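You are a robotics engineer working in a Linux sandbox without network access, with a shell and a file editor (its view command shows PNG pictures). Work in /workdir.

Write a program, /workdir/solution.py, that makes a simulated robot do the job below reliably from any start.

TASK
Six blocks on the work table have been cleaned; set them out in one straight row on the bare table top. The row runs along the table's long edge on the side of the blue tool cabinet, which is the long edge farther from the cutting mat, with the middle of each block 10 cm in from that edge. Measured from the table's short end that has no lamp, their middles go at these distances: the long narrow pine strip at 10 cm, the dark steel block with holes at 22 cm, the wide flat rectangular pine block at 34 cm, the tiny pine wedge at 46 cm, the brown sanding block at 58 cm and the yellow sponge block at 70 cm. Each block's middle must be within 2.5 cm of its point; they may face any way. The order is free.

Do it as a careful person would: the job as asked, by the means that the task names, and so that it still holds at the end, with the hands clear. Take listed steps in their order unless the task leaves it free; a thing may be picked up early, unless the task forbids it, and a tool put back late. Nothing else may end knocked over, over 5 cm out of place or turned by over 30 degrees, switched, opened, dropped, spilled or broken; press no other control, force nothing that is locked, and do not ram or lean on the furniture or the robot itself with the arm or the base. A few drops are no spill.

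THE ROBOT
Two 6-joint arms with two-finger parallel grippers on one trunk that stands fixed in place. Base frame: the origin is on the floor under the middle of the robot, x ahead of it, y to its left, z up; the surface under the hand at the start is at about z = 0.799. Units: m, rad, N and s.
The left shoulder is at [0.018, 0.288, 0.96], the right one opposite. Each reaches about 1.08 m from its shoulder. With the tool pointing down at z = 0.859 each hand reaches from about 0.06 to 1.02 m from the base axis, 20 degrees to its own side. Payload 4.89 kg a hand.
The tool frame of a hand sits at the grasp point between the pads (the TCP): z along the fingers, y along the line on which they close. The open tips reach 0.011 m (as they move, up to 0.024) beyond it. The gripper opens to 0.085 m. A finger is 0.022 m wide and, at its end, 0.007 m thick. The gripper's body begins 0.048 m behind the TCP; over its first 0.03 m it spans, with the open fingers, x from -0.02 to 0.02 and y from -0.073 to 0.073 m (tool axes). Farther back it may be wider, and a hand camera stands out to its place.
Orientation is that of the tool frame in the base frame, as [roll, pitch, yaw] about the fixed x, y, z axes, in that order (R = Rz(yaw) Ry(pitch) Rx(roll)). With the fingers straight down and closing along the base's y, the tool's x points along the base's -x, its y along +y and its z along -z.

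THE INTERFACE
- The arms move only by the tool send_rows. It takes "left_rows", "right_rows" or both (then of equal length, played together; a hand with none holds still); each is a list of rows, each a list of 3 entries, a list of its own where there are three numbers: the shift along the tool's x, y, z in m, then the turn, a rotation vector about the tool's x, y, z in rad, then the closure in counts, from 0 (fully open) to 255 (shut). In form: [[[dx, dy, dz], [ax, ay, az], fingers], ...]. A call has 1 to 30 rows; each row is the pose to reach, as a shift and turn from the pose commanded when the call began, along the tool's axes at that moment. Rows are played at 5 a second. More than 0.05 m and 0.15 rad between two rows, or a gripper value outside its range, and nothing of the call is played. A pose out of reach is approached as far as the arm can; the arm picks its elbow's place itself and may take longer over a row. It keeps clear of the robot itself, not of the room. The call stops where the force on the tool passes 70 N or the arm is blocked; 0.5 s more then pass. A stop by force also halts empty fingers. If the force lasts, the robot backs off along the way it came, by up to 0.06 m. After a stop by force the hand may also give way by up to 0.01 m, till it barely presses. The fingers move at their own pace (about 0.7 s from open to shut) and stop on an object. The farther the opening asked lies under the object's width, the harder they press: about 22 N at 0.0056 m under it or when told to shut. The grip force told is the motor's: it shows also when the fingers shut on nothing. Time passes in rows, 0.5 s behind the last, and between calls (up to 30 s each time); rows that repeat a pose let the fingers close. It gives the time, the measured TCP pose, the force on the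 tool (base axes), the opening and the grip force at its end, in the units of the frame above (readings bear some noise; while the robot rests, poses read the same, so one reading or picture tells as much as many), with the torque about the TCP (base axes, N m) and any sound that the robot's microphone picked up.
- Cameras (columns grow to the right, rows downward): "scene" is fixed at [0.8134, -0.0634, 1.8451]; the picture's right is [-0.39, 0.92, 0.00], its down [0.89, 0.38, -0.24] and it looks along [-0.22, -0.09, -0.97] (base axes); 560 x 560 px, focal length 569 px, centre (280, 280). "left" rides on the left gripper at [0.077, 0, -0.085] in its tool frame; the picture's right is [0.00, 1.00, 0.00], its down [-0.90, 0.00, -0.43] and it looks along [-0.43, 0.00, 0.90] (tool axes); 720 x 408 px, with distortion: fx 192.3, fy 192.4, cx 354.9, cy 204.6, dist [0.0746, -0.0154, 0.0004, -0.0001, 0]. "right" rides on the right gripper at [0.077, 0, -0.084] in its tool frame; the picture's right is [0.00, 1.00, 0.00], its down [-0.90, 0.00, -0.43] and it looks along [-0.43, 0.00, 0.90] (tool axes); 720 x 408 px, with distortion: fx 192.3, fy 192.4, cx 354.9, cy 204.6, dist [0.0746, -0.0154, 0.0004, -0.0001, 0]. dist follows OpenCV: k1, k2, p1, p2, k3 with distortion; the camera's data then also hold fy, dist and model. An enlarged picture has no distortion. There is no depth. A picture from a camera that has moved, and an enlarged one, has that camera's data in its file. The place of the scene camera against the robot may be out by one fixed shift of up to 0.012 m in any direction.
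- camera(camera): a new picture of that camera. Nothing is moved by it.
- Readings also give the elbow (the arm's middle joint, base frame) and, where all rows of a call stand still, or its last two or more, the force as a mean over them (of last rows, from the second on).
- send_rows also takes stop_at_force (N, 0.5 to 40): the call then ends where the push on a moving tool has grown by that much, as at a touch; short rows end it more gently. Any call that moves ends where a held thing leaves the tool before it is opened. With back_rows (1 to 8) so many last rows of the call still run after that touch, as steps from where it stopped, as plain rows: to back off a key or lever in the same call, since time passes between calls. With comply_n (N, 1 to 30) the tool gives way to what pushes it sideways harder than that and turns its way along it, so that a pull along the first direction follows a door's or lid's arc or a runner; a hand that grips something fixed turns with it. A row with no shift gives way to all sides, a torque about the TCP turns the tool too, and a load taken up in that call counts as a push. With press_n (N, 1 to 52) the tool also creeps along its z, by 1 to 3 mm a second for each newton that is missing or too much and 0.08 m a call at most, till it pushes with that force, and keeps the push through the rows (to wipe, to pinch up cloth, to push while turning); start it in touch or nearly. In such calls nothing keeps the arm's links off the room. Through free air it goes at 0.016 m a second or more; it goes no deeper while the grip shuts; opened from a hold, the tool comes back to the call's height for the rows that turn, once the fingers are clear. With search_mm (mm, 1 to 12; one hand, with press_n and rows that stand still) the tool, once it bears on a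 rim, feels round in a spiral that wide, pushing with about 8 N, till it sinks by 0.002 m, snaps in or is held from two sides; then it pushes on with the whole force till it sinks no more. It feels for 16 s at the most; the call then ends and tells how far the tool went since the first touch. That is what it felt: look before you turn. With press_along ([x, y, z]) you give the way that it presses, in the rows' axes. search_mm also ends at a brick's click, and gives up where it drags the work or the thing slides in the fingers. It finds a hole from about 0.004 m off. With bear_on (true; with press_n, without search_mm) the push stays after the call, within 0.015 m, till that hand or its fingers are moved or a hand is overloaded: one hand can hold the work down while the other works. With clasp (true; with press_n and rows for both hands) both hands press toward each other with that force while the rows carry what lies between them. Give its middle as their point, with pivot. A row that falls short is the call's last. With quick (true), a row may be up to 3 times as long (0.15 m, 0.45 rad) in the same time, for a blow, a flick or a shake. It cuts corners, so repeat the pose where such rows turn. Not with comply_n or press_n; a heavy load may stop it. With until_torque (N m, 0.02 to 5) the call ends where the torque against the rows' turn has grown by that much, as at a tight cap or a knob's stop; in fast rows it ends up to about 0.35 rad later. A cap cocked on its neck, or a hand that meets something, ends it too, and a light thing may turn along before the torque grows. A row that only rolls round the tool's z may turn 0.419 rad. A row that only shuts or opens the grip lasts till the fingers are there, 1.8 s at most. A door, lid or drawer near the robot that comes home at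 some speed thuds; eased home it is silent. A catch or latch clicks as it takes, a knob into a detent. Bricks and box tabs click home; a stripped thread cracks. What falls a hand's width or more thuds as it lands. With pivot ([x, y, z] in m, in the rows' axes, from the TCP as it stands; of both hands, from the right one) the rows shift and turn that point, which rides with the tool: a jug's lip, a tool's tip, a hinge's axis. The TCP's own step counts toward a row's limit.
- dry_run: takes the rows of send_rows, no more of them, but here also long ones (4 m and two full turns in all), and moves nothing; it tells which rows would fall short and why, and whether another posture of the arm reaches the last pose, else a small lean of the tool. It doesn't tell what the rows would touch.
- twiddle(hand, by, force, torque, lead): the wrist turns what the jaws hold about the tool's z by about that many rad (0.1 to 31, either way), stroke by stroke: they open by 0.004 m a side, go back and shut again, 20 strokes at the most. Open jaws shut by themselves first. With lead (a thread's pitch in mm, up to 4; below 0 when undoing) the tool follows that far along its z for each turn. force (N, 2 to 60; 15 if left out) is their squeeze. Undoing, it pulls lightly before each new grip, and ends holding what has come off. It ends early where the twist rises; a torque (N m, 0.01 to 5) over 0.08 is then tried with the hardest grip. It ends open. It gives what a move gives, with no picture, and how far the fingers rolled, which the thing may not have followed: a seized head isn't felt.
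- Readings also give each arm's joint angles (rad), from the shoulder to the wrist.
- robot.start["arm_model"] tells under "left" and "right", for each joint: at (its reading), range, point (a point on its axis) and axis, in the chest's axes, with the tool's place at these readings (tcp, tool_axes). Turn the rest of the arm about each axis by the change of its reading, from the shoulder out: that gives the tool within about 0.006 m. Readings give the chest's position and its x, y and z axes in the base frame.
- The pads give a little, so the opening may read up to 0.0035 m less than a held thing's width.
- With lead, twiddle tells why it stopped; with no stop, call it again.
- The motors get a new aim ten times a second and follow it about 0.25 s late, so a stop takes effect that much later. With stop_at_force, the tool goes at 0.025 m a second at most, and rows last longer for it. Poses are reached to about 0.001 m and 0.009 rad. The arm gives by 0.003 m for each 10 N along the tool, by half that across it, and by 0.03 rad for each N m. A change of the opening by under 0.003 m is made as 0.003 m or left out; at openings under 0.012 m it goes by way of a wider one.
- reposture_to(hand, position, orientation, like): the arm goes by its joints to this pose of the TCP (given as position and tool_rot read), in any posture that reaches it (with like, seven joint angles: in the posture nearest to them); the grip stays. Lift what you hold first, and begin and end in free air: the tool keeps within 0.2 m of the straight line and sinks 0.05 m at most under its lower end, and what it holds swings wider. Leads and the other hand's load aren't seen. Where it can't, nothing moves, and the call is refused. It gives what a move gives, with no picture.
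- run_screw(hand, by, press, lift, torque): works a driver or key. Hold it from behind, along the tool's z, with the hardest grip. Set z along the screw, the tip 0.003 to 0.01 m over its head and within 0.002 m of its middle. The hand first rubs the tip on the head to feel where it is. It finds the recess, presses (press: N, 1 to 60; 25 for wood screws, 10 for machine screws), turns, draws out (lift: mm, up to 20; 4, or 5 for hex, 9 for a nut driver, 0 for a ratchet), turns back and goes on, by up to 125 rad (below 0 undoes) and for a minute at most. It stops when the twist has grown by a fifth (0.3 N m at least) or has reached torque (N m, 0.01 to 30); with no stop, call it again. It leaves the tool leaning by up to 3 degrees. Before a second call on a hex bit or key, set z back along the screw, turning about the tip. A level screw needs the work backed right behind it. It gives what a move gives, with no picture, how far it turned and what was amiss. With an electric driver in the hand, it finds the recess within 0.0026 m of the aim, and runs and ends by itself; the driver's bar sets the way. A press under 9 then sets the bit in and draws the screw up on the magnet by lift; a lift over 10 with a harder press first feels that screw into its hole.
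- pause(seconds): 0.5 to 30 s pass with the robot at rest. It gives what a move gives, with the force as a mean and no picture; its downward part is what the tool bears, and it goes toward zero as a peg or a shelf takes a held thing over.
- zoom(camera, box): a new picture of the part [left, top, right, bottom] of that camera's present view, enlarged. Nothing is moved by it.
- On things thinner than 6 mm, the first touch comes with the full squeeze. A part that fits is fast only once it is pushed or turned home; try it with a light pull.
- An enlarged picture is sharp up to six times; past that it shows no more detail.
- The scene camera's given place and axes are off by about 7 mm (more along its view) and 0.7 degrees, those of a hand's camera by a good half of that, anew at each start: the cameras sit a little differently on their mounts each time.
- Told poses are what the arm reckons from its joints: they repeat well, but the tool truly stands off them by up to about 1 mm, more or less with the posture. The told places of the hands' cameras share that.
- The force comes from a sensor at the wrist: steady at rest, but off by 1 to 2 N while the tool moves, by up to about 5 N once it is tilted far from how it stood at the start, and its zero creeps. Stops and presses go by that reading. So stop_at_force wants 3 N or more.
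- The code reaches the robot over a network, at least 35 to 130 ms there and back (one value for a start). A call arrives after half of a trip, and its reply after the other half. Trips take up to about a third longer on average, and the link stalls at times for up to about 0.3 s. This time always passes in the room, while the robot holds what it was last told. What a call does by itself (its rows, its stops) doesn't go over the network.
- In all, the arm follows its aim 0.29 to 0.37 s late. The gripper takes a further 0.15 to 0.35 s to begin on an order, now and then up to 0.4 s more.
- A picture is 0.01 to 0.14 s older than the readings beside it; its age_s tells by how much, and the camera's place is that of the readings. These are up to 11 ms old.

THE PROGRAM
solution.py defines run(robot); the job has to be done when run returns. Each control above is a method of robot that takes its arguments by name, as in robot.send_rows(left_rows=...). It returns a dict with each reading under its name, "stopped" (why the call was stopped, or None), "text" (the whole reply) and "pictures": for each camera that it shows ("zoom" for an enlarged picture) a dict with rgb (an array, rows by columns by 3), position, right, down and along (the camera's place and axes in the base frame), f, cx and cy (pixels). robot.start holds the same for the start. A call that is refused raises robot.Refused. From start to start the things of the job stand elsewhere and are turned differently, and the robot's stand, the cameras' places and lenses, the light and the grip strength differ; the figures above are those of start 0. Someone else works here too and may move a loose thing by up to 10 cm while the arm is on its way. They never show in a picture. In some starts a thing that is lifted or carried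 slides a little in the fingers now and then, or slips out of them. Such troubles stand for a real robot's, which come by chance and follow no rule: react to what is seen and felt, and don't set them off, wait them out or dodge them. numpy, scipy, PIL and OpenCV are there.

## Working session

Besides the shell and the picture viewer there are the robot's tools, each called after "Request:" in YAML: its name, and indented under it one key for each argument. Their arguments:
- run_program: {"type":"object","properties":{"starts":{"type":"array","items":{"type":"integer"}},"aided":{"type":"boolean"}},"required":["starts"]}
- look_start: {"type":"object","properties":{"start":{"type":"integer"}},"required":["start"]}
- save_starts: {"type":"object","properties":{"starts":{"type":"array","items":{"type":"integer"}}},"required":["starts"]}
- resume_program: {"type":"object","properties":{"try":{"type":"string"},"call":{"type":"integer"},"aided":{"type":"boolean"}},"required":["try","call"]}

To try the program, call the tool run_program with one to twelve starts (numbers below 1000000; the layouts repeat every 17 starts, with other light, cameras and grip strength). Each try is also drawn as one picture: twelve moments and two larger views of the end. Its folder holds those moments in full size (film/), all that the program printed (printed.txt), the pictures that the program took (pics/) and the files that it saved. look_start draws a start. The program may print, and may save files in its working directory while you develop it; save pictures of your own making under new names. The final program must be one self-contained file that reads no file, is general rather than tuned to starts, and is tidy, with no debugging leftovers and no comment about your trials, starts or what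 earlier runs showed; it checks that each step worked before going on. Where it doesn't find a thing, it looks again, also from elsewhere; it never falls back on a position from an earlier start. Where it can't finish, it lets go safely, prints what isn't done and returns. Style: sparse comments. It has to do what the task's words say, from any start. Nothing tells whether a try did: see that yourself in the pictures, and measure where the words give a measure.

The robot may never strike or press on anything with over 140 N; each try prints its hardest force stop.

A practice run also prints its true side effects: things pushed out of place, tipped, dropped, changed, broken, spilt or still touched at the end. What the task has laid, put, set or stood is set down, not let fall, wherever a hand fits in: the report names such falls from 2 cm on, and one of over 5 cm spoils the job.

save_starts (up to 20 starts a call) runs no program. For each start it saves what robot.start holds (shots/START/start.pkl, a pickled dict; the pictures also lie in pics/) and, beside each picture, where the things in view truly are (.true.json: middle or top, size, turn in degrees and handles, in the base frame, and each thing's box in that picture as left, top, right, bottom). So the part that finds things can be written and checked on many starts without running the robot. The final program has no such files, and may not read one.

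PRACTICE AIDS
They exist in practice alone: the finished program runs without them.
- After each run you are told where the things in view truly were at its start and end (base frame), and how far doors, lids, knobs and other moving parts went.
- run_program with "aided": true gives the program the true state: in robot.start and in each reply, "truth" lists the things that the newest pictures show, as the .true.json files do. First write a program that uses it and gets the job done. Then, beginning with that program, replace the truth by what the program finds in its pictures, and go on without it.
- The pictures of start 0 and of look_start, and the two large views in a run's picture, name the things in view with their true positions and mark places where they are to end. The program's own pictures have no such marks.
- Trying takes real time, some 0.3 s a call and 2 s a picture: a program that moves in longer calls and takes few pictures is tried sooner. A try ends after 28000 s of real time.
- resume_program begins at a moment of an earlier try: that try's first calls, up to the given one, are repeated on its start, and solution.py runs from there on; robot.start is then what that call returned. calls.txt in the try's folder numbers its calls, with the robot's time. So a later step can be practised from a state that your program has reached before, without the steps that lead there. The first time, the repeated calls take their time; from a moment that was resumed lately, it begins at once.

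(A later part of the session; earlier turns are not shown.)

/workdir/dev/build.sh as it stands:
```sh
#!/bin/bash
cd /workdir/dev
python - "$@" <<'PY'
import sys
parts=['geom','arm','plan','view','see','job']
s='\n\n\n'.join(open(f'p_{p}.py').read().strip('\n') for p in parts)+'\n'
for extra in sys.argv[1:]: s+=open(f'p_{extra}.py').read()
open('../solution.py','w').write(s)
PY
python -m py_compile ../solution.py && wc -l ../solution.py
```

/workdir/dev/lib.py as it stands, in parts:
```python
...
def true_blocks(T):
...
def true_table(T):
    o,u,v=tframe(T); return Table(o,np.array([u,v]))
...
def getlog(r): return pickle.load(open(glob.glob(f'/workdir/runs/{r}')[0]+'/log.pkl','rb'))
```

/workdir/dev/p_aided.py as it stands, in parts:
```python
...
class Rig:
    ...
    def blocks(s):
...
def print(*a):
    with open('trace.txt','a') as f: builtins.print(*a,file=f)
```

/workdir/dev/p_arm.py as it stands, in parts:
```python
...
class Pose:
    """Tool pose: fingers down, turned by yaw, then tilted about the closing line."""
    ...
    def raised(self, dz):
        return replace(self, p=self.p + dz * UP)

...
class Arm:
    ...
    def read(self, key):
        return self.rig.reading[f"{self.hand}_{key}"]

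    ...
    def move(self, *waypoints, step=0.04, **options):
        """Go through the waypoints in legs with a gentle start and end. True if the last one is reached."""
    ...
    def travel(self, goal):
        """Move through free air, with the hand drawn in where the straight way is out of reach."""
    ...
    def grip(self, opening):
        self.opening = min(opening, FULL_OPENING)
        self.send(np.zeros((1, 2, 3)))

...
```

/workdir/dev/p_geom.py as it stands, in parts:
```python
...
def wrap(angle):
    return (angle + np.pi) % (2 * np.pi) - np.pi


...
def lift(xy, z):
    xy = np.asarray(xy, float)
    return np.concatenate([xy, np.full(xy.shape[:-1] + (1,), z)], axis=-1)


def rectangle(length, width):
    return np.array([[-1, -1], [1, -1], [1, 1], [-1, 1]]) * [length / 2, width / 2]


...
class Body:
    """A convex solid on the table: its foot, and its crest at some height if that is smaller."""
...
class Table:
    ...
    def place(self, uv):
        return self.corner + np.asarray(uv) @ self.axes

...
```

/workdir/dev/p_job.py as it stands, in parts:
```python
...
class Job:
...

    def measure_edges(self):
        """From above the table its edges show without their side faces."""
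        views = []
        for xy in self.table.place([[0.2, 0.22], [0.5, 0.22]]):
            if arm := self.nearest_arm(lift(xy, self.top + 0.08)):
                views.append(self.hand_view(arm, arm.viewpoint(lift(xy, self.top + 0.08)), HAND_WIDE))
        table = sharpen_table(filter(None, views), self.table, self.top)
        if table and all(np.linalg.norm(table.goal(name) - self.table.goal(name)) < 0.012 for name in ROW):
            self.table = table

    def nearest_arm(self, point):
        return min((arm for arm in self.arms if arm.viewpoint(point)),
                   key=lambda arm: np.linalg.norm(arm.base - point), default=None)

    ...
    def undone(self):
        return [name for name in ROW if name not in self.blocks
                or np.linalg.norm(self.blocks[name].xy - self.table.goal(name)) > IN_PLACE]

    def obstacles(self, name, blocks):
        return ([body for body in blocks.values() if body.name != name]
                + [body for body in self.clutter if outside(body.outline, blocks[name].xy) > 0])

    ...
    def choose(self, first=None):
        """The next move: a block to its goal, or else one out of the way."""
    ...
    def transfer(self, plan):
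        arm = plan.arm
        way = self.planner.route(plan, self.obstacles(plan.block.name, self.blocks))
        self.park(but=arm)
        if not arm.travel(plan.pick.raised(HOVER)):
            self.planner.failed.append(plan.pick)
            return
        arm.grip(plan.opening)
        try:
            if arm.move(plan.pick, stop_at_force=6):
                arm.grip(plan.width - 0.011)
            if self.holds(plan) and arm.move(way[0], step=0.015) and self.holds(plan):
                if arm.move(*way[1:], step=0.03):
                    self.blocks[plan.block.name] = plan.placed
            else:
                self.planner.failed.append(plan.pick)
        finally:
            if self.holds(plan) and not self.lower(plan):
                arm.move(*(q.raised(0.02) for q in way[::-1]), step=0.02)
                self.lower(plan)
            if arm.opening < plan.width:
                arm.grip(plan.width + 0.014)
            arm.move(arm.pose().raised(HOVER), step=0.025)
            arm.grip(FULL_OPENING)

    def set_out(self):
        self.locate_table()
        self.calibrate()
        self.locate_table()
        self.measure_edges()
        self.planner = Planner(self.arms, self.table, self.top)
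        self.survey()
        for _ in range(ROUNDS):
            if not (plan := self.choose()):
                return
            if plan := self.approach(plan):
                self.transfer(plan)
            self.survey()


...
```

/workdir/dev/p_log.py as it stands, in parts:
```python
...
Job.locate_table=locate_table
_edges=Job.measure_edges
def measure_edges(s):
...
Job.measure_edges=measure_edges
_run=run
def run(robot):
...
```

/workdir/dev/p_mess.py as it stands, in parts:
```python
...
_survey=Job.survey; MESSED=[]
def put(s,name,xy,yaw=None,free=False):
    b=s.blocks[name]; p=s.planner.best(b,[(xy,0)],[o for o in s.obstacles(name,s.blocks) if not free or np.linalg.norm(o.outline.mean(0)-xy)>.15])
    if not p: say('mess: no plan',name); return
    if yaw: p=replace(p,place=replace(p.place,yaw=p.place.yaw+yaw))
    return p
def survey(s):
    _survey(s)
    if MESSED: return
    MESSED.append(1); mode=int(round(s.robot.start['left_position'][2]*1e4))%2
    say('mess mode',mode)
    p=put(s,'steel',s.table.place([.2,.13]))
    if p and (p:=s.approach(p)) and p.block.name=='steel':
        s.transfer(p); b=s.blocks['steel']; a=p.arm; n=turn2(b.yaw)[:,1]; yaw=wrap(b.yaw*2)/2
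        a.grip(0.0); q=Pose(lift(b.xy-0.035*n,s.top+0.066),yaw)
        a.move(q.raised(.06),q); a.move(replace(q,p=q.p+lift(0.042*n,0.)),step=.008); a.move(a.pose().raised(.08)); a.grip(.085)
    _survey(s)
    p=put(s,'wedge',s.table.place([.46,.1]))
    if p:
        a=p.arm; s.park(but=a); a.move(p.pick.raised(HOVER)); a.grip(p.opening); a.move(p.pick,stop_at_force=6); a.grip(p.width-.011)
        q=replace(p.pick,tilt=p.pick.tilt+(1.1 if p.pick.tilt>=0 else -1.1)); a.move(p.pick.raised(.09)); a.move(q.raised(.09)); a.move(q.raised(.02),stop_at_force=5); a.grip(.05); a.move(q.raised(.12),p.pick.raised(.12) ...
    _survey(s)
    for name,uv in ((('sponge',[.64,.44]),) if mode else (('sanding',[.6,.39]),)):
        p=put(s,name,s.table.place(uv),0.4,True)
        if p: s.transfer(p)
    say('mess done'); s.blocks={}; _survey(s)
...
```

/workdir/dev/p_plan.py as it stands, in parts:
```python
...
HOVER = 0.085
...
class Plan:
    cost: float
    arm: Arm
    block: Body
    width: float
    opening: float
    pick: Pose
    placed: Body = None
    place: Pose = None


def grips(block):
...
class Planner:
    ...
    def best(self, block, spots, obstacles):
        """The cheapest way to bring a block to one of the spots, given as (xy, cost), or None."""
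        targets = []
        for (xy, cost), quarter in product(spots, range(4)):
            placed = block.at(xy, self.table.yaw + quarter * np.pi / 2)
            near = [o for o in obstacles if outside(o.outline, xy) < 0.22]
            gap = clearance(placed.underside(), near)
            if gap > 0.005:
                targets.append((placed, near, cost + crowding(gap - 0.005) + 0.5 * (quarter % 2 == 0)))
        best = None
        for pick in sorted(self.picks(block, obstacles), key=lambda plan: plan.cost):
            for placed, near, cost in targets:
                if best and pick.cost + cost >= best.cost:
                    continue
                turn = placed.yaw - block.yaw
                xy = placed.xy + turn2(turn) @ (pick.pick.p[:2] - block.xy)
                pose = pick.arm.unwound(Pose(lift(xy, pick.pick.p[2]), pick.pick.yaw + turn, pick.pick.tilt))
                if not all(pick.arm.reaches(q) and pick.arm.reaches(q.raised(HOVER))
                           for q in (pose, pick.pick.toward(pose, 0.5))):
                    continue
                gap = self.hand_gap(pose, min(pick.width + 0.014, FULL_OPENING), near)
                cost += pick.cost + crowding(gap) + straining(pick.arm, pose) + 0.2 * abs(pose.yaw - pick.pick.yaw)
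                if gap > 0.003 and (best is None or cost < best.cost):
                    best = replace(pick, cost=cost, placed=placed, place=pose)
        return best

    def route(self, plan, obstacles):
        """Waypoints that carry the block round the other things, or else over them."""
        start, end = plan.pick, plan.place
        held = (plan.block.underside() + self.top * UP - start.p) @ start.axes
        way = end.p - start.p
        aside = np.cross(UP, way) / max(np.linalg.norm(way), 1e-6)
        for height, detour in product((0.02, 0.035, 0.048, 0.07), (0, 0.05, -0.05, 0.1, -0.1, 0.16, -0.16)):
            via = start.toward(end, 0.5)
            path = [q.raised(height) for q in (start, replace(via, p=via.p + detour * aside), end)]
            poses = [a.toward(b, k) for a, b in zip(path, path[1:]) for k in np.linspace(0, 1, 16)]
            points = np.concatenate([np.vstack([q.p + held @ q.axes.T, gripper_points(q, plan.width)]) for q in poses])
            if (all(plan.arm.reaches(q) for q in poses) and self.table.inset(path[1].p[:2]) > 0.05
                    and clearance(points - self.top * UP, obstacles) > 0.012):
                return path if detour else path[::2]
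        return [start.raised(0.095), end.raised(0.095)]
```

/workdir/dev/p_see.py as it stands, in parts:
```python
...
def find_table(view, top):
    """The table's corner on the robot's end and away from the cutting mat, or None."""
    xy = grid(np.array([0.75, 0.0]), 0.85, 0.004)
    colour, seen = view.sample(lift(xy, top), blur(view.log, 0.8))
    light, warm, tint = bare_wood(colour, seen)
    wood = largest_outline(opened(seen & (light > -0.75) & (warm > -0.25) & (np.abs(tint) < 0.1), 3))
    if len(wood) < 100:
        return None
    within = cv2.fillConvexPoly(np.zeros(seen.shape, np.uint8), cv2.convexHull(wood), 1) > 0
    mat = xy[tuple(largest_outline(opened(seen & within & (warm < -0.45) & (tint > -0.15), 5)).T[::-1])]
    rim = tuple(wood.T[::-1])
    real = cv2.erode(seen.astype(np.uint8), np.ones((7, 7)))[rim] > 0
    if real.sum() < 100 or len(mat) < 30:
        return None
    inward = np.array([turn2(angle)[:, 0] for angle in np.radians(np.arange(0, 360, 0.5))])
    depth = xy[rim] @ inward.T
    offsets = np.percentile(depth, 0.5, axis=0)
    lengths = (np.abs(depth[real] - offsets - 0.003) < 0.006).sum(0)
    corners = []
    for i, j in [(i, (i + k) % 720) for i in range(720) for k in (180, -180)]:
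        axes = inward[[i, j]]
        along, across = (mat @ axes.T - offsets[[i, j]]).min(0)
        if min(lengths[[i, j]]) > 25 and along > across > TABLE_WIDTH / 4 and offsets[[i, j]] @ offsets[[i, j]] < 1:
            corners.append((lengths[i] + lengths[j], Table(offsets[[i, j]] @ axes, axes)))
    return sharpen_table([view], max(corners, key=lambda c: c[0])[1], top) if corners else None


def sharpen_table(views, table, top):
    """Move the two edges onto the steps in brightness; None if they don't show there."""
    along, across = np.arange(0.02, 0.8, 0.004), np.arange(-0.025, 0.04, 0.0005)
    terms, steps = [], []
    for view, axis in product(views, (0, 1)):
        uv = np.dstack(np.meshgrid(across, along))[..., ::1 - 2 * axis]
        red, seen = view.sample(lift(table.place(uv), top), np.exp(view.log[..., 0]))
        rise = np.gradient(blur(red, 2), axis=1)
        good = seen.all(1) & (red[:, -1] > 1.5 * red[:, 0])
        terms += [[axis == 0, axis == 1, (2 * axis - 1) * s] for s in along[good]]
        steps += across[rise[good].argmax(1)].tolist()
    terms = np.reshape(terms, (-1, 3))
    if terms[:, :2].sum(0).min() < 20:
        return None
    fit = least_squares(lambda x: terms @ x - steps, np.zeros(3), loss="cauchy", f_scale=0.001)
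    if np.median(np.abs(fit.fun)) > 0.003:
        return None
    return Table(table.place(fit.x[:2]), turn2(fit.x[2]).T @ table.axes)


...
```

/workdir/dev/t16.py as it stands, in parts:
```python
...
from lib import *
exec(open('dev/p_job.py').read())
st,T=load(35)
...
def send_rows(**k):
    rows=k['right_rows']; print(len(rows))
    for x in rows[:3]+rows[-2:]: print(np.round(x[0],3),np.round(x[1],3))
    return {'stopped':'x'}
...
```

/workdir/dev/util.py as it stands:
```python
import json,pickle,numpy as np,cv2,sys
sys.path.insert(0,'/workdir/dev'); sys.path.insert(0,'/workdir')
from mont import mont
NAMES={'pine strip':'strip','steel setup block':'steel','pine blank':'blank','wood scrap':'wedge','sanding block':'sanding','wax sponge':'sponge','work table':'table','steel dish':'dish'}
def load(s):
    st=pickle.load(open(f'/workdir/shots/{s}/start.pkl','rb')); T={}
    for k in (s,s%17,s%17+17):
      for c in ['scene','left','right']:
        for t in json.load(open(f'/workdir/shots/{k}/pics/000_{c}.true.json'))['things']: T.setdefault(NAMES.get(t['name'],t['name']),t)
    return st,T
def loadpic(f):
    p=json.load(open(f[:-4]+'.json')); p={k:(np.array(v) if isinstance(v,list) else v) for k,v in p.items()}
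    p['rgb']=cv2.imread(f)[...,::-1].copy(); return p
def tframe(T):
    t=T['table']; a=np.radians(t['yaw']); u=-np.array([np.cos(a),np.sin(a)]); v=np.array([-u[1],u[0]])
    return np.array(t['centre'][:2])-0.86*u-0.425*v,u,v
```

```bash
cd /workdir; awk '$1>170 && $1<250' runs/014_start40/trace.txt | grep -i "sanding\|STOP\|hold\|lower" | cut -c1-200; python - <<'E'
import sys; sys.path.insert(0,'dev')
from lib import *
L=getlog('014_start40'); last=None
for i,e in enumerate(L):
    t=e['truth']['sanding']; k=(t['centre'],t['yaw'])
    if k!=last: print(i,round(e['time'],1),e['kind'],e['cam'],k,t.get('size'))
    last=k
E
ls runs/014_start40/film; grep -B3 -A12 "left the tool" runs/014_start38/trace.txt | cut -c1-180
```

```text
 173.1   id 31 sanding scene [0.507 0.307] q 0.88 (array([0.507, 0.307]), 135, 0.03) err [ 0.9 -2. ] 0.6s
 182.1   id 35 sanding right [0.507 0.307] q 0.91 (array([0.507, 0.307]), 135, 0.03) err [ 1.1 -1.6] 0.4s
 182.1 transfer sanding right cost 1.1 w 0.062 o 0.085 yaw -0.79->0.78 tilt 0.00 to [0.58 0.1 ] clutter [[0.57, 0.78], [0.48, 0.55], [0.77, 0.62], [0.81, 0.36]]
 188.9   STOP stopped in row 5 (right hand): the force on the tool changed by as muc
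 188.9   holds False 0.0851 0.2 dz 0.0169
 188.9   holds False 0.0851 0.2 dz 0.0169
 196.3   id 39 sanding scene [0.507 0.307] q 0.84 (array([0.559, 0.249]), 130, 0.03) err [ 0.7 -1.1] 0.5s
 205.1   id 43 sanding right [0.559 0.249] q 0.88 (array([0.556, 0.249]), 130, 0.03) err [-1.4  0.9] 0.3s
 205.1 transfer sanding right cost 1.2 w 0.062 o 0.085 yaw -0.88->0.78 tilt 0.00 to [0.58 0.1 ] clutter [[0.57, 0.78], [0.48, 0.55], [0.76, 0.63], [0.81, 0.36]]
 213.7   holds True 0.0619 40.6 dz 0.0001
 215.3   holds True 0.0619 40.4 dz 0.0197
 219.0   holds True 0.0619 40.5 dz 0.0205
 220.3   STOP stopped in row 3 (right hand): the force on the tool changed by as muc
 221.6   STOP stopped in row 4 (right hand): the force on the tool changed by as muc
 221.6   lowered False dz 0.0200
 229.1   STOP stopped in row 8 (right hand): the force on the tool changed by as muc
 230.4   STOP stopped in row 4 (right hand): the force on the tool changed by as muc
 230.4   lowered False dz 0.0199
 239.2   id 47 sanding scene [0.58 0.1 ] q 0.00 None None 0.6s
 239.2   id 48 sanding scene [0.572 0.25 ] q 0.84 (array([0.567, 0.246]), 130, 0.03) err [-0.1 -1.1] 0.3s
 248.7   id 52 sanding right [0.567 0.246] q 0.89 (array([0.565, 0.246]), 130, 0.03) err [-2.4  0.5] 0.3s
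 248.7 transfer sanding right cost 1.2 w 0.062 o 0.085 yaw -0.87->0.78 tilt 0.00 to [0.58 0.1 ] clutter [[0.57, 0.78], [0.49, 0.55], [0.76, 0.62], [0.81, 0.36]]
0 62.3 survey scene ([0.767, -0.006, 0.814], 135.0) [0.11, 0.062, 0.03]
36 196.3 survey scene ([0.763, -0.084, 0.814], 130.0) [0.11, 0.062, 0.03]
44 239.2 survey scene ([0.768, -0.092, 0.814], 130.0) [0.11, 0.062, 0.03]
53 273.4 survey scene ([0.675, -0.204, 0.814], -135.0) [0.11, 0.062, 0.03]
00_0s.png
01_21s.png
02_48s.png
03_68s.png
04_91s.png
05_113s.png
06_145s.png
07_173s.png
08_207s.png
09_256s.png
10_305s.png
11_345s.png
 155.6   STOP stopped in row 3 (right hand): the force on the tool changed by as muc
 156.8   STOP stopped in row 3 (right hand): the force on the tool changed by as muc
 156.8   lowered False dz 0.0195
 161.7   STOP stopped in row 14 (right hand): the held thing left the tool; the comm
 163.6   STOP stopped in row 7 (right hand): the force on the tool changed by as muc
 164.9   STOP stopped in row 4 (right hand): the force on the tool changed by as muc
 164.9   lowered False dz 0.0273
 174.3 survey 24
 174.3   id 25 sponge scene [0.701 0.106] q 0.82 (array([0.701, 0.106]), 45, 0.027) err [2.4 1.1] 0.2s
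 174.3   id 26 steel scene [0.392 0.361] q 0.87 (array([0.392, 0.361]), 135, 0.051) err [ 0.8 -0.1] 0.6s
 174.3   id 27 sanding scene [0.58 0.1 ] q 0.00 None None 0.4s
 174.3   id 28 sanding scene [0.601 0.283] q 0.86 (array([0.602, 0.284]), 157, 0.03) err [0.8 0.7] 0.3s
 174.3   id 29 blank scene [0.357 0.293] q 0.85 (array([0.357, 0.293]), 135, 0.019) err [0.8 0.5] 0.3s
 174.3   id 30 strip scene [0.099 0.1  ] q 0.85 (array([0.099, 0.1  ]), 45, 0.019) err [0.1 0.3] 0.7s
 174.3   id 31 wedge scene [0.492 0.465] q 0.78 (array([0.492, 0.465]), 63, 0.019) err [0.1 0.7] 0.5s
 183.3   id 32 sanding right [0.602 0.284] q 0.87 (array([0.599, 0.283]), 157, 0.03) err [-2.   2.5] 0.9s
```

View /workdir/runs/014_start40/film.png

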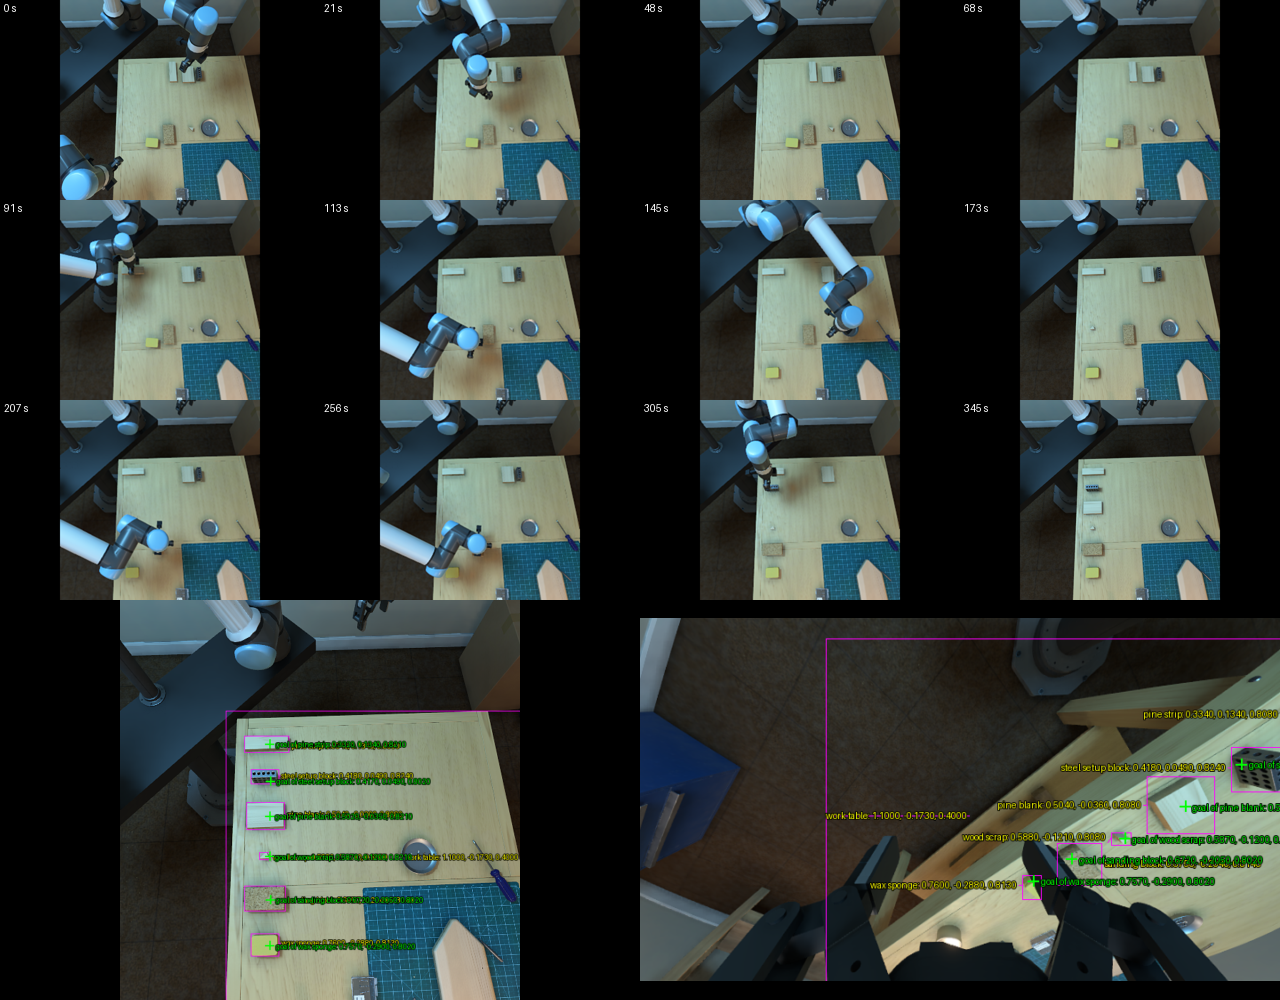

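```bash
cd /workdir; awk '$2>205 && $2<232' runs/014_start40/calls.txt; awk '$2>145 && $2<166' runs/014_start38/calls.txt; cat > solution.py <<'E'
import numpy as np, cv2
def run(robot):
    def shot(tag):
        r=robot.camera(camera='right'); cv2.imwrite(f'{tag}.png',r['pictures']['right']['rgb'][...,::-1])
        print(tag,[ (t['centre'],t.get('size'),t.get('yaw'),{k:v for k,v in t.items() if k not in('name','centre','size','yaw','box')}) for t in r.get('truth',[]) if 'sanding' in t['name']])
    s=robot.start; print(s['right_position'],s['right_opening'],s['right_contact_force'],s['right_torque']); shot('a0')
    c=int(round((0.085-0.051)*3000))
    for i,f in enumerate((4,8,14,14,22)):
        r=robot.send_rows(right_rows=[[[0,0,0.003*k],[0,0,0],c] for k in range(1,8)],stop_at_force=f)
        print(f,r['stopped'] and 'stop',r['right_position'],r['right_opening'],r['right_contact_force'],r['right_torque']); shot(f'a{i+1}')
E
```

```text
119 205.1 s send_rows
120 205.2 s zoom
121 207.1 s send_rows
122 208.1 s send_rows
123 212.2 s send_rows
124 213.7 s send_rows
125 215.3 s send_rows
126 219.0 s send_rows
127 220.3 s send_rows
128 221.6 s send_rows
129 223.2 s send_rows
130 226.9 s send_rows
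131 229.1 s send_rows
132 230.4 s send_rows
133 231.8 s send_rows
81 147.7 s send_rows
82 149.2 s send_rows
83 150.8 s send_rows
84 154.3 s send_rows
85 155.6 s send_rows
86 156.8 s send_rows
87 158.3 s send_rows
88 161.7 s send_rows
89 163.6 s send_rows
90 164.9 s send_rows
```

Request:
resume_program:
  try: "014_start40"
  call: 126
  aided: true

```text
start 40: the program ran to its end; ended at 226 s after 11 calls; force stops 0; side effects: sanding block is still touched; picture: runs/015_start40/film.png
truly, at the start (base frame, m): pine strip middle [0.522, 0.308, 0.808], turned 135.0 degrees; work table middle [1.1, -0.173, 0.4], turned 135.0 degrees; steel setup block middle [0.658, 0.402, 0.824], turned 135.0 degrees; pine blank middle [0.606, 0.36, 0.808], turned 135.0 degrees; wood scrap middle [0.843, 0.111, 0.808], turned -5.0 degrees; sanding block middle [0.767, -0.006, 0.814], turned 135.0 degrees; wax sponge middle [0.73, -0.105, 0.813]; wood screw middle [0.905, 0.171, 0.805], turned -132.0 degrees; wood screw middle [0.917, 0.186, 0.805], turned 30.0 degrees; steel dish middle [0.919, 0.184, 0.807], turned 135.0 degrees; screw case lid middle [1.038, -0.202, 0.82], turned to -0.0 degrees (shut 0.0, open 115.0); wood screw middle [0.935, 0.196, 0.805], turned 50.0 degrees; clear screw case middle [1.039, -0.201, 0.809], turned 135.0 degrees; paste wax tin lid middle [1.011, -0.544, 0.83], turned 135.0 degrees
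truly, at the end (base frame, m): pine strip middle [0.334, 0.134, 0.808], turned 45.0 degrees; work table middle [1.1, -0.173, 0.4], turned 135.0 degrees; steel setup block middle [0.658, 0.402, 0.824], turned 135.0 degrees; pine blank middle [0.606, 0.36, 0.808], turned 135.0 degrees; wood scrap middle [0.588, -0.121, 0.808], turned 42.0 degrees; sanding block middle [0.681, -0.198, 0.814], turned -135.0 degrees; wax sponge middle [0.76, -0.288, 0.813]; screw case lid middle [1.038, -0.202, 0.82], turned to -0.0 degrees (shut 0.0, open 115.0); clear screw case middle [1.039, -0.201, 0.809], turned 135.0 degrees
truly, parts that move: screw case lid turns from 0 (shut) to 115 (open) degrees: -0 at the start, -0 to -0 on the way, -0 at the end
[0.673, -0.2049, 0.8427] 0.0619 [-0.1, -0.1, -0.1] [0.04, -0.08, -0.03]
a0 [([0.68, -0.198, 0.814], [0.11, 0.062, 0.03], -135.0, {'tilt': 1, 'foot_top_z': [0.799, 0.83]})]
4 stop [0.6734, -0.2046, 0.8426] 0.0619 [-0.1, 0.0, 1.4] [0.1, -0.12, -0.01]
a1 [([0.681, -0.198, 0.814], [0.11, 0.062, 0.03], -136.0, {'tilt': 0, 'foot_top_z': [0.799, 0.83]})]
8 stop [0.6729, -0.205, 0.8422] 0.0619 [-0.2, 0.2, 0.5] [-0.01, -0.05, 0.0]
a2 [([0.68, -0.198, 0.814], [0.11, 0.062, 0.03], -136.0, {'tilt': 0, 'foot_top_z': [0.799, 0.829]})]
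14 stop [0.6735, -0.2045, 0.8425] 0.0619 [-0.9, -0.4, 2.1] [0.11, -0.15, -0.02]
a3 [([0.681, -0.197, 0.814], [0.11, 0.062, 0.03], -135.0, {'tilt': 0, 'foot_top_z': [0.799, 0.829]})]
14 stop [0.6733, -0.2046, 0.8422] 0.0619 [-0.6, 0.1, 0.8] [0.07, -0.16, -0.02]
a4 [([0.681, -0.198, 0.814], [0.11, 0.062, 0.03], -135.0, {'tilt': 0, 'foot_top_z': [0.799, 0.829]})]
22 stop [0.6733, -0.2047, 0.8422] 0.0619 [-0.4, 0.1, 0.7] [0.07, -0.18, -0.01]
a5 [([0.681, -0.198, 0.814], [0.11, 0.062, 0.03], -135.0, {'tilt': 0, 'foot_top_z': [0.799, 0.829]})]
```

Request:
resume_program:
  try: "014_start38"
  call: 84
  aided: true

```text
start 38: the program ran to its end; ended at 162 s after 11 calls; force stops 0; side effects: sanding block is still touched; picture: runs/016_start38/film.png
truly, at the start (base frame, m): pine strip middle [0.604, 0.189, 0.808], turned 135.0 degrees; work table middle [1.135, -0.208, 0.4], turned 135.0 degrees; steel setup block middle [0.758, 0.078, 0.824], turned 135.0 degrees; pine blank middle [0.685, 0.054, 0.808], turned 135.0 degrees; wood scrap middle [0.903, 0.08, 0.808], turned 62.0 degrees; sanding block middle [0.865, -0.074, 0.814], turned 135.0 degrees; wax sponge middle [0.812, -0.156, 0.813]; steel dish middle [0.955, 0.148, 0.807], turned 135.0 degrees; wood screw middle [0.97, 0.16, 0.805], turned 50.0 degrees
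truly, at the end (base frame, m): pine strip middle [0.367, 0.1, 0.808], turned -135.0 degrees; work table middle [1.135, -0.208, 0.4], turned 135.0 degrees; steel setup block middle [0.758, 0.078, 0.824], turned 135.0 degrees; pine blank middle [0.685, 0.054, 0.808], turned 135.0 degrees; wood scrap middle [0.903, 0.08, 0.808], turned 62.0 degrees; sanding block middle [0.728, -0.219, 0.814], turned -135.0 degrees; wax sponge middle [0.795, -0.322, 0.813]; screw case lid middle [1.073, -0.237, 0.82], turned to -0.0 degrees (shut 0.0, open 115.0); screw case catch middle [1.07, -0.188, 0.817], turned to -0.0 degrees (shut 0.0, open 80.0); clear screw case middle [1.074, -0.237, 0.809], turned 135.0 degrees
truly, parts that move: screw case catch turns from 0 (shut) to 80 (open) degrees: -0 at the start, -0 to -0 on the way, -0 at the end; screw case lid turns from 0 (shut) to 115 (open) degrees: -0 at the start, -0 to -0 on the way, -0 at the end
[0.7072, -0.2398, 0.8419] 0.062 [-0.4, 0.2, -0.1] [0.0, -0.03, 0.02]
a0 [([0.728, -0.219, 0.814], [0.11, 0.062, 0.03], -135.0, {'tilt': 0, 'foot_top_z': [0.799, 0.829]})]
4 stop [0.7074, -0.2397, 0.8418] 0.062 [-0.3, 0.2, 0.9] [0.0, 0.0, 0.02]
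a1 [([0.728, -0.219, 0.814], [0.11, 0.062, 0.03], -135.0, {'tilt': 0, 'foot_top_z': [0.799, 0.829]})]
8 stop [0.7073, -0.2396, 0.8418] 0.062 [0.1, 0.6, 0.6] [-0.05, 0.0, 0.03]
a2 [([0.728, -0.219, 0.814], [0.11, 0.062, 0.03], -135.0, {'tilt': 0, 'foot_top_z': [0.799, 0.829]})]
14 stop [0.7074, -0.2396, 0.8416] 0.062 [-0.5, 0.3, 0.9] [-0.01, -0.08, 0.02]
a3 [([0.728, -0.219, 0.814], [0.11, 0.062, 0.03], -135.0, {'tilt': 0, 'foot_top_z': [0.799, 0.829]})]
14 stop [0.7074, -0.2396, 0.8415] 0.062 [-0.4, 0.1, 1.0] [0.04, -0.11, 0.02]
a4 [([0.728, -0.219, 0.814], [0.11, 0.062, 0.03], -135.0, {'tilt': 0, 'foot_top_z': [0.799, 0.829]})]
22 None [0.7084, -0.239, 0.8304] 0.062 [-2.4, 0.6, 19.5] [0.04, 0.04, 0.03]
a5 [([0.728, -0.219, 0.814], [0.11, 0.062, 0.03], -135.0, {'tilt': 0, 'foot_top_z': [0.799, 0.829]})]
```

```bash
cd /workdir; for d in runs/014_* runs/010_*; do echo -n "$d: "; awk '/ transfer /{n=0;printf " %s",$3} / holds /{n++; if(n==2) printf "(%d)", $NF*1000+0.5}' $d/trace.txt; echo; done
```

```text
runs/014_start37:  strip(19) sponge(19) sanding(20) steel(20) wedge(19) blank(20)
runs/014_start38:  strip(20) sponge(19) sanding(20) sanding(20) steel(35) blank(20) wedge(20)
runs/014_start39:  strip(19) wedge(20) blank(21) steel(20) sponge(19) sanding(20)
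runs/014_start40:  strip(20) sponge(19) wedge(20) sanding(17) sanding(20) sanding(20) steel(35) blank(20)
runs/014_start41:  strip(20) wedge(20) steel(20) blank(19) sponge(19) sanding(20)
runs/014_start42:  strip(20) sanding(20) wedge(21) steel(20) blank(19) sponge(19)
runs/014_start43:  strip(20) steel(20) blank(19) sponge(19) wedge(20) sanding(20)
runs/014_start44:  strip(20) wedge(48) sanding(20) steel(20) blank(20) sponge(19)
runs/014_start45:  strip(19) sanding(20) steel(20) blank(20) wedge(21) sponge(19)
runs/014_start46:  strip(19) wedge(21) steel(20) blank(19) sanding(20) sponge(19)
runs/014_start47:  strip(19) steel(35) sanding(20) blank(20) wedge(20) sponge(19)
runs/014_start48:  strip(20) sponge(19) steel(21) sanding(20) blank(20) wedge(20)
runs/010_start20:  strip(19) sponge(19) sanding(20) steel(20) wedge(19) blank(20)
runs/010_start21:  strip(20) sponge(19) sanding(15) sanding(15) sanding(20) steel(35) blank(20) wedge(35)
runs/010_start22:  strip(35) wedge(20) blank(20) sponge(19) steel(19) sanding(20)
runs/010_start23:  strip(20) sponge(19) wedge(20) sanding(20) steel(35) blank(20)
runs/010_start24:  strip(20) wedge(20) steel(20) blank(20) sponge(19) sanding(20) sanding(35) sanding(19) sanding(35) sanding(20) sanding(35) sanding(35) sanding(35) sanding(20) sanding(35) sanding(35) sanding(35) sanding(20) sanding(34) sanding(19)
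runs/010_start25:  strip(20) wedge(48) sanding(20) steel(20) blank(20) sponge(19)
runs/010_start26:  strip(20) steel(20) blank(20) sponge(20) wedge(19) sanding(20)
runs/010_start27:  strip(20) wedge(48) sanding(19) steel(19) blank(20) sponge(19)
runs/010_start28:  strip(20) steel(20) sanding(20) blank(20) sponge(19) wedge(20)
runs/010_start29:  strip(20) wedge(20) steel(19) blank(20) sanding(19) sponge(19)
runs/010_start30:  strip(19) steel(35) sanding(19) blank(20) wedge(21) sponge(19)
runs/010_start31:  strip(21) sponge(19) steel(20) sanding(20) blank(20) wedge(20) sanding(35)
```

```bash
cd /workdir; cat > dev/edit.py <<'E'
def sub(path, old, new):
    s=open(path).read(); assert s.count(old)==1,(path,old,s.count(old)); open(path,'w').write(s.replace(old,new))
E
python - <<'E'
import sys; sys.path.insert(0,'dev')
from edit import sub
sub('dev/p_plan.py','''    place: Pose = None
''','''    place: Pose = None
    way: list = None
''')
sub('dev/p_plan.py','''                    best = replace(pick, cost=cost, placed=placed, place=pose)
        return best
''','''                    best = replace(pick, cost=cost, placed=placed, place=pose)
        if best is None:
            return None
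        way = self.route(best, obstacles)
        return replace(best, way=way, cost=best.cost + 200 * (way[0].p[2] - best.pick.p[2]))
''')
sub('dev/p_plan.py','''        """Waypoints that carry the block round the other things, or else over them."""''','''        """Waypoints that carry the block low and round the other things, or else over them."""''')
sub('dev/p_job.py','''        arm = plan.arm
        way = self.planner.route(plan, self.obstacles(plan.block.name, self.blocks))
''','''        arm, way = plan.arm, plan.way
''')
sub('dev/p_job.py','q.raised(0.02) for q in way[::-1]','q.raised(0.004) for q in way[::-1]')
s=open('dev/p_job.py').read()
a=s.index('    def measure_edges'); b=s.index('    def nearest_arm')
s=s[:a]+s[b:]; s=s.replace('        self.measure_edges()\n','')
open('dev/p_job.py','w').write(s)
s=open('dev/p_log.py').read()
a=s.index('_edges=Job.measure_edges'); b=s.index('_run=run')
open('dev/p_log.py','w').write(s[:a]+s[b:])
sub('dev/p_see.py','sharpen_table([view], max','sharpen_table(view, max')
sub('dev/p_see.py','def sharpen_table(views, table, top):','def sharpen_table(view, table, top):')
sub('dev/p_see.py','    for view, axis in product(views, (0, 1)):','    for axis in 0, 1:')
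E
cat > dev/t18.py <<'E'
import sys; sys.path.insert(0,'dev')
from lib import *
exec(open('dev/p_job.py').read())
from multiprocessing import Pool
class R: pass
def sim(s):
    st,T=load(s); tb=true_table(T); B=true_blocks(T)
    r=R(); r.start=st; j=Job(r); j.table=tb; j.planner=Planner(j.arms,tb,.799)
    dish=Body('clutter',0.055*np.array([[np.cos(a),np.sin(a)] for a in np.arange(12)*np.pi/6]),0.025,None,tb.place([0.48,0.55]))
    case=Body('clutter',rectangle(.11,.07),.025,None,tb.place([.84,.36]),tb.yaw+np.pi/2)
    j.clutter=[dish,case]; j.blocks=dict(B); out=[]; t=time.time()
    for it in range(14):
        p=j.choose()
        if p is None: break
        j.blocks[p.block.name]=p.placed; out.append('%s(%d%s t%.2f c%.1f)'%(p.block.name,round(1000*(p.way[0].p[2]-p.pick.p[2])),'v'*(len(p.way)>2),p.pick.tilt,p.cost-200*(p.way[0].p[2]-p.pick.p[2])))
    return s,' '.join(out),j.undone(),round(time.time()-t)
if __name__=='__main__':
    for r in Pool(2).map(sim,range(17),1): print(*r)
E
OMP_NUM_THREADS=1 python dev/t18.py
```

```text
0 strip(20 t0.00 c0.9) steel(20 t0.00 c1.1) sanding(20 t0.00 c1.1) wedge(20 t0.00 c1.2) blank(20 t0.00 c1.2) sponge(20 t0.00 c1.4) [] 3
1 strip(20 t0.00 c0.9) sanding(20 t0.00 c1.1) sponge(20 t-0.15 c2.0) wedge(35 t0.00 c1.1) steel(20v t0.00 c1.2) blank(20 t0.00 c1.3) [] 3
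2 wedge(20v t0.00 c0.9) sponge(20 t0.00 c1.1) sanding(20v t0.00 c1.1) blank(20 t0.00 c1.2) strip(20 t0.15 c1.9) steel(20 t0.00 c1.3) [] 4
3 strip(20 t0.00 c0.9) sponge(20 t0.00 c1.0) sanding(20 t0.00 c1.1) wedge(20v t0.00 c1.2) steel(20 t0.00 c1.2) blank(20 t0.00 c1.2) [] 3
4 strip(20 t0.00 c0.9) sponge(20 t0.00 c1.1) sanding(20 t0.00 c1.3) blank(20 t0.00 c3.3) steel(20 t0.00 c1.1) wedge(35 t-0.45 c3.1) [] 3
5 strip(20v t0.00 c0.9) wedge(20 t0.00 c1.1) blank(20 t0.00 c1.3) steel(20v t0.00 c1.3) sponge(20 t0.00 c1.3) sanding(20 t-0.15 c2.1) [] 2
6 strip(20 t0.00 c0.9) sponge(20 t0.00 c0.9) wedge(20v t0.00 c1.1) sanding(20 t0.00 c1.1) steel(35 t0.00 c1.9) blank(20v t0.00 c1.3) [] 4
7 strip(20 t0.00 c0.9) wedge(20 t0.00 c0.9) steel(20 t0.00 c1.1) blank(20v t0.00 c1.2) sponge(20 t-0.30 c2.4) sanding(20 t-0.30 c2.7) [] 2
8 strip(20 t0.00 c0.9) sanding(20 t0.00 c1.1) wedge(20v t0.00 c1.1) steel(20 t0.00 c1.2) blank(20 t0.00 c1.3) sponge(20 t0.00 c1.5) [] 2
9 strip(20 t0.00 c0.9) steel(20 t0.00 c1.1) blank(20 t0.00 c1.2) sponge(20 t0.00 c1.3) wedge(20 t-0.15 c1.7) sanding(20 t-0.45 c3.3) [] 2
10 strip(20 t0.00 c0.9) sanding(20 t0.00 c1.1) wedge(20v t0.00 c1.0) steel(20v t0.00 c1.1) blank(20 t0.00 c1.2) sponge(20 t-0.15 c2.0) [] 3
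11 strip(20 t0.00 c0.9) steel(20 t0.00 c1.1) sanding(20v t0.00 c1.2) blank(20 t0.00 c1.2) sponge(20 t-0.15 c1.8) wedge(20 t-0.15 c2.1) [] 2
12 strip(20 t0.00 c0.9) wedge(20v t0.00 c1.0) steel(20v t0.00 c1.2) blank(20 t0.00 c1.2) sanding(20 t0.00 c1.5) sponge(20 t-0.15 c1.9) [] 3
13 strip(20 t0.00 c0.9) sanding(20 t0.00 c1.2) blank(20 t0.00 c1.2) wedge(20 t0.00 c1.2) steel(20 t0.00 c1.1) sponge(20 t-0.15 c1.6) [] 2
14 strip(20 t0.00 c0.9) sponge(20 t0.00 c1.0) steel(20 t0.00 c1.1) sanding(20 t0.00 c1.1) blank(20 t0.00 c1.2) wedge(20 t0.00 c1.2) [] 2
15 sanding(20 t0.00 c1.1) sponge(20 t0.00 c1.2) blank(20 t0.00 c1.2) wedge(20 t0.00 c1.2) strip(20 t0.00 c2.8) steel(20 t0.00 c1.1) [] 3
16 strip(20 t0.00 c0.9) steel(20 t0.00 c1.1) sanding(20 t0.00 c1.1) blank(20 t0.00 c1.2) wedge(20 t0.00 c1.2) sponge(20 t-0.15 c1.8) [] 2
```

```bash
cd /workdir; grep -h -A3 "transfer sponge" runs/014_*/trace.txt runs/010_*/trace.txt | grep "holds" | awk '{print $5}' | sort -n | sed -n '1,3p;$p'; python - <<'E'
s=open('dev/p_mess.py').read()
a=s.index("        s.transfer(p); b=s.blocks['steel']"); b=s.index("    _survey(s)\n    p=put(s,'wedge'")
s=s[:a]+'''        s.transfer(p); b=s.blocks['steel']; a=p.arm; yaw=wrap((b.yaw+np.pi/2)*2)/2
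        q=Pose(lift(b.xy,s.top+0.05),yaw); a.travel(q.raised(.09)); a.move(q,stop_at_force=6); a.grip(.065); r=replace(q,tilt=-0.8)
        a.move(q.raised(.05),r.raised(.05)); a.move(r.raised(-.01),stop_at_force=5); a.grip(.085); a.move(r.raised(.12),q.raised(.12))
'''+s[b:]
s=s.replace("a.move(p.pick.raised(HOVER)); a.grip(p.opening)","a.travel(p.pick.raised(HOVER)); a.grip(p.opening)")
s=s.replace("    if yaw: p=replace(p,place=replace(p.place,yaw=p.place.yaw+yaw))\n","    if yaw: p=replace(p,way=p.way[:-1]+[replace(p.way[-1],yaw=p.way[-1].yaw+yaw)])\n")
open('dev/p_mess.py','w').write(s)
E
dev/build.sh log mess
```

```text
3.5
3.6
4.0
5.8
1059 ../solution.py
```

Request:
run_program:
  starts: [35,36,49,50,51,52]
  aided: true

```text
start 35: the program ran to its end; ended at 435 s after 250 calls; force stops 0; side effects: none; picture: runs/017_start35/film.png
truly, at the start (base frame, m): pine strip middle [0.552, 0.218, 0.808], turned 135.0 degrees; work table middle [1.17, -0.244, 0.4], turned 135.0 degrees; steel setup block middle [0.805, 0.185, 0.824], turned 135.0 degrees; pine blank middle [0.705, 0.086, 0.808], turned 135.0 degrees; wood scrap middle [0.658, 0.162, 0.808], turned 92.0 degrees; sanding block middle [0.794, -0.142, 0.814], turned 135.0 degrees; wax sponge middle [0.929, -0.139, 0.813]
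truly, at the end (base frame, m): pine strip middle [0.405, 0.064, 0.808], turned -135.0 degrees; work table middle [1.17, -0.244, 0.4], turned 135.0 degrees; steel setup block middle [0.489, -0.021, 0.812], turned -135.0 degrees; pine blank middle [0.575, -0.107, 0.808], turned -135.0 degrees; wood scrap middle [0.662, -0.187, 0.808], turned 45.0 degrees; sanding block middle [0.746, -0.274, 0.814], turned -134.0 degrees; wax sponge middle [0.826, -0.361, 0.813]
truly, parts that move: screw case catch turns from 0 (shut) to 80 (open) degrees: -0 at the start, -0 to -0 on the way, -0 at the end; screw case lid turns from 0 (shut) to 115 (open) degrees: -0 at the start, -0 to -0 on the way, -0 at the end
All six blocks are in place.

start 36: the program ran to its end; ended at 411 s after 240 calls; force stops 0; side effects: none; picture: runs/017_start36/film.png
truly, at the start (base frame, m): pine strip middle [0.744, 0.219, 0.808], turned 90.0 degrees; work table middle [0.655, -0.45, 0.4], turned 90.0 degrees; steel setup block middle [0.814, 0.158, 0.824], turned 90.0 degrees; pine blank middle [0.617, 0.223, 0.808], turned 90.0 degrees; wood scrap middle [0.614, 0.074, 0.808], turned 164.0 degrees; sanding block middle [0.438, -0.02, 0.814], turned 90.0 degrees; wax sponge middle [0.442, -0.229, 0.813]; screw case catch middle [0.624, -0.39, 0.817], turned to -0.0 degrees (shut 0.0, open 80.0); wood screw middle [0.595, -0.39, 0.807], turned 83.0 degrees; wood screw middle [0.594, -0.403, 0.807], turned 90.0 degrees; screw case lid middle [0.591, -0.426, 0.82], turned to -0.0 degrees (shut 0.0, open 115.0); wood screw middle [0.595, -0.417, 0.807], turned 97.0 degrees; clear screw case middle [0.592, -0.427, 0.809], turned 90.0 degrees; steel dish middle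 [0.78, -0.07, 0.807], turned 90.0 degrees; countersink bit middle [0.728, -0.458, 0.805], turned -68.0 degrees
truly, at the end (base frame, m): pine strip middle [0.328, 0.309, 0.808], turned 180.0 degrees; work table middle [0.655, -0.45, 0.4], turned 90.0 degrees; steel setup block middle [0.33, 0.19, 0.812], turned -180.0 degrees; pine blank middle [0.33, 0.069, 0.808], turned 0.0 degrees; wood scrap middle [0.332, -0.057, 0.808], turned 46.0 degrees; sanding block middle [0.33, -0.169, 0.814], turned 0.0 degrees; wax sponge middle [0.326, -0.29, 0.813]; paste wax tin lid middle [0.33, -0.65, 0.83], turned 90.0 degrees; paste wax tin middle [0.33, -0.65, 0.816], turned 90.0 degrees; slotted pine stand middle [0.547, -0.635, 0.843], turned 90.0 degrees; screw case lid middle [0.591, -0.426, 0.82], turned to -0.0 degrees (shut 0.0, open 115.0); clear screw case middle [0.592, -0.427, 0.809], turned 90.0 degrees; wood screw middle [0.595, -0.417, 0.807], turned 97.0 degrees; wood screw middle [0.595, -0.39, 0.807], turned 83.0 degrees; screw case catch middle [0.624, -0.39, 0.817], turned to -0.0 degrees (shut 0.0, open 80.0); hilt button middle [0.37, -0.815, 0.839], slid to -0.0 (shut 0.0, open 0.002)
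truly, parts that move: screw case catch turns from 0 (shut) to 80 (open) degrees: -0 at the start, -0 to -0 on the way, -0 at the end; screw case lid turns from 0 (shut) to 115 (open) degrees: -0 at the start, -0 to -0 on the way, -0 at the end; hilt button slides from 0 (shut) to 2 (open) mm: -0 at the start, -0 to -0 on the way, -0 at the end
All six blocks are in place.

start 49: the program ran to its end; ended at 332 s after 203 calls; force stops 0; side effects: none; picture: runs/017_start49/film.png
truly, at the start (base frame, m): pine strip middle [0.694, 0.136, 0.808], turned 135.0 degrees; work table middle [1.135, -0.208, 0.4], turned 135.0 degrees; steel setup block middle [0.762, 0.143, 0.824], turned 135.0 degrees; pine blank middle [0.633, -0.104, 0.808], turned 135.0 degrees; wood scrap middle [0.863, 0.088, 0.808], turned -93.0 degrees; sanding block middle [0.783, -0.207, 0.814], turned 135.0 degrees; wax sponge middle [0.902, -0.151, 0.813]
truly, at the end (base frame, m): pine strip middle [0.369, 0.101, 0.808], turned -135.0 degrees; work table middle [1.135, -0.208, 0.4], turned 135.0 degrees; steel setup block middle [0.452, 0.015, 0.812], turned -135.0 degrees; pine blank middle [0.537, -0.069, 0.808], turned -135.0 degrees; wood scrap middle [0.621, -0.154, 0.808], turned -134.0 degrees; sanding block middle [0.708, -0.238, 0.814], turned -135.0 degrees; wax sponge middle [0.788, -0.326, 0.813]
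truly, parts that move: screw case lid turns from 0 (shut) to 115 (open) degrees: -0 at the start, -0 to -0 on the way, -0 at the end
All six blocks are in place.

start 50: the program ran to its end; ended at 324 s after 188 calls; force stops 0; side effects: none; picture: runs/017_start50/film.png
truly, at the start (base frame, m): pine strip middle [0.572, 0.119, 0.808], turned 135.0 degrees; work table middle [1.17, -0.244, 0.4], turned 135.0 degrees; steel setup block middle [0.786, -0.033, 0.824], turned 135.0 degrees; pine blank middle [0.619, -0.151, 0.808], turned 135.0 degrees; wood scrap middle [0.851, 0.106, 0.808], turned -39.0 degrees; sanding block middle [0.868, -0.238, 0.814], turned 135.0 degrees; wax sponge middle [0.957, -0.291, 0.813]
truly, at the end (base frame, m): pine strip middle [0.404, 0.063, 0.808], turned -134.0 degrees; work table middle [1.17, -0.244, 0.4], turned 135.0 degrees; steel setup block middle [0.495, -0.027, 0.812], turned -135.0 degrees; pine blank middle [0.574, -0.106, 0.808], turned -135.0 degrees; wood scrap middle [0.658, -0.193, 0.808], turned 43.0 degrees; sanding block middle [0.746, -0.273, 0.814], turned -135.0 degrees; wax sponge middle [0.833, -0.357, 0.813]
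truly, parts that move: screw case lid turns from 0 (shut) to 115 (open) degrees: -0 at the start, -0 to -0 on the way, -0 at the end
All six blocks are in place.

start 51: the program ran to its end; ended at 356 s after 212 calls; force stops 0; side effects: none; picture: runs/017_start51/film.png
truly, at the start (base frame, m): pine strip middle [0.491, 0.039, 0.808], turned 135.0 degrees; work table middle [1.135, -0.279, 0.4], turned 135.0 degrees; steel setup block middle [0.694, -0.003, 0.824], turned 135.0 degrees; pine blank middle [0.819, -0.007, 0.808], turned 135.0 degrees; wood scrap middle [0.708, 0.085, 0.808], turned 133.0 degrees; sanding block middle [0.775, -0.156, 0.814], turned 135.0 degrees; wax sponge middle [0.952, -0.349, 0.813]
truly, at the end (base frame, m): pine strip middle [0.37, 0.027, 0.808], turned -135.0 degrees; work table middle [1.135, -0.279, 0.4], turned 135.0 degrees; steel setup block middle [0.457, -0.058, 0.812], turned -135.0 degrees; pine blank middle [0.539, -0.143, 0.808], turned -135.0 degrees; wood scrap middle [0.623, -0.227, 0.808], turned -137.0 degrees; sanding block middle [0.712, -0.311, 0.814], turned -135.0 degrees; wax sponge middle [0.797, -0.394, 0.813]
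truly, parts that move: screw case lid turns from 0 (shut) to 115 (open) degrees: -0 at the start, -0 to -0 on the way, -0 at the end; screw case catch turns from 0 (shut) to 80 (open) degrees: -0 at the start, -0 to -0 on the way, -0 at the end
All six blocks are in place.

start 52: the program ran to its end; ended at 411 s after 247 calls; force stops 0; side effects: none; picture: runs/017_start52/film.png
truly, at the start (base frame, m): pine strip middle [0.552, 0.218, 0.808], turned 135.0 degrees; work table middle [1.17, -0.244, 0.4], turned 135.0 degrees; steel setup block middle [0.805, 0.185, 0.824], turned 135.0 degrees; pine blank middle [0.705, 0.086, 0.808], turned 135.0 degrees; wood scrap middle [0.658, 0.162, 0.808], turned 92.0 degrees; sanding block middle [0.794, -0.142, 0.814], turned 135.0 degrees; wax sponge middle [0.929, -0.139, 0.813]; wood screw middle [0.975, 0.101, 0.805], turned -132.0 degrees; wood screw middle [0.988, 0.115, 0.805], turned 30.0 degrees; steel dish middle [0.99, 0.113, 0.807], turned 135.0 degrees
truly, at the end (base frame, m): pine strip middle [0.404, 0.065, 0.808], turned -135.0 degrees; work table middle [1.17, -0.244, 0.4], turned 135.0 degrees; steel setup block middle [0.49, -0.022, 0.812], turned -135.0 degrees; pine blank middle [0.574, -0.106, 0.808], turned -135.0 degrees; wood scrap middle [0.659, -0.191, 0.808], turned 45.0 degrees; sanding block middle [0.745, -0.274, 0.814], turned -135.0 degrees; wax sponge middle [0.825, -0.361, 0.813]
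truly, parts that move: screw case lid turns from 0 (shut) to 115 (open) degrees: -0 at the start, -0 to -0 on the way, -0 at the end
All six blocks are in place.
```

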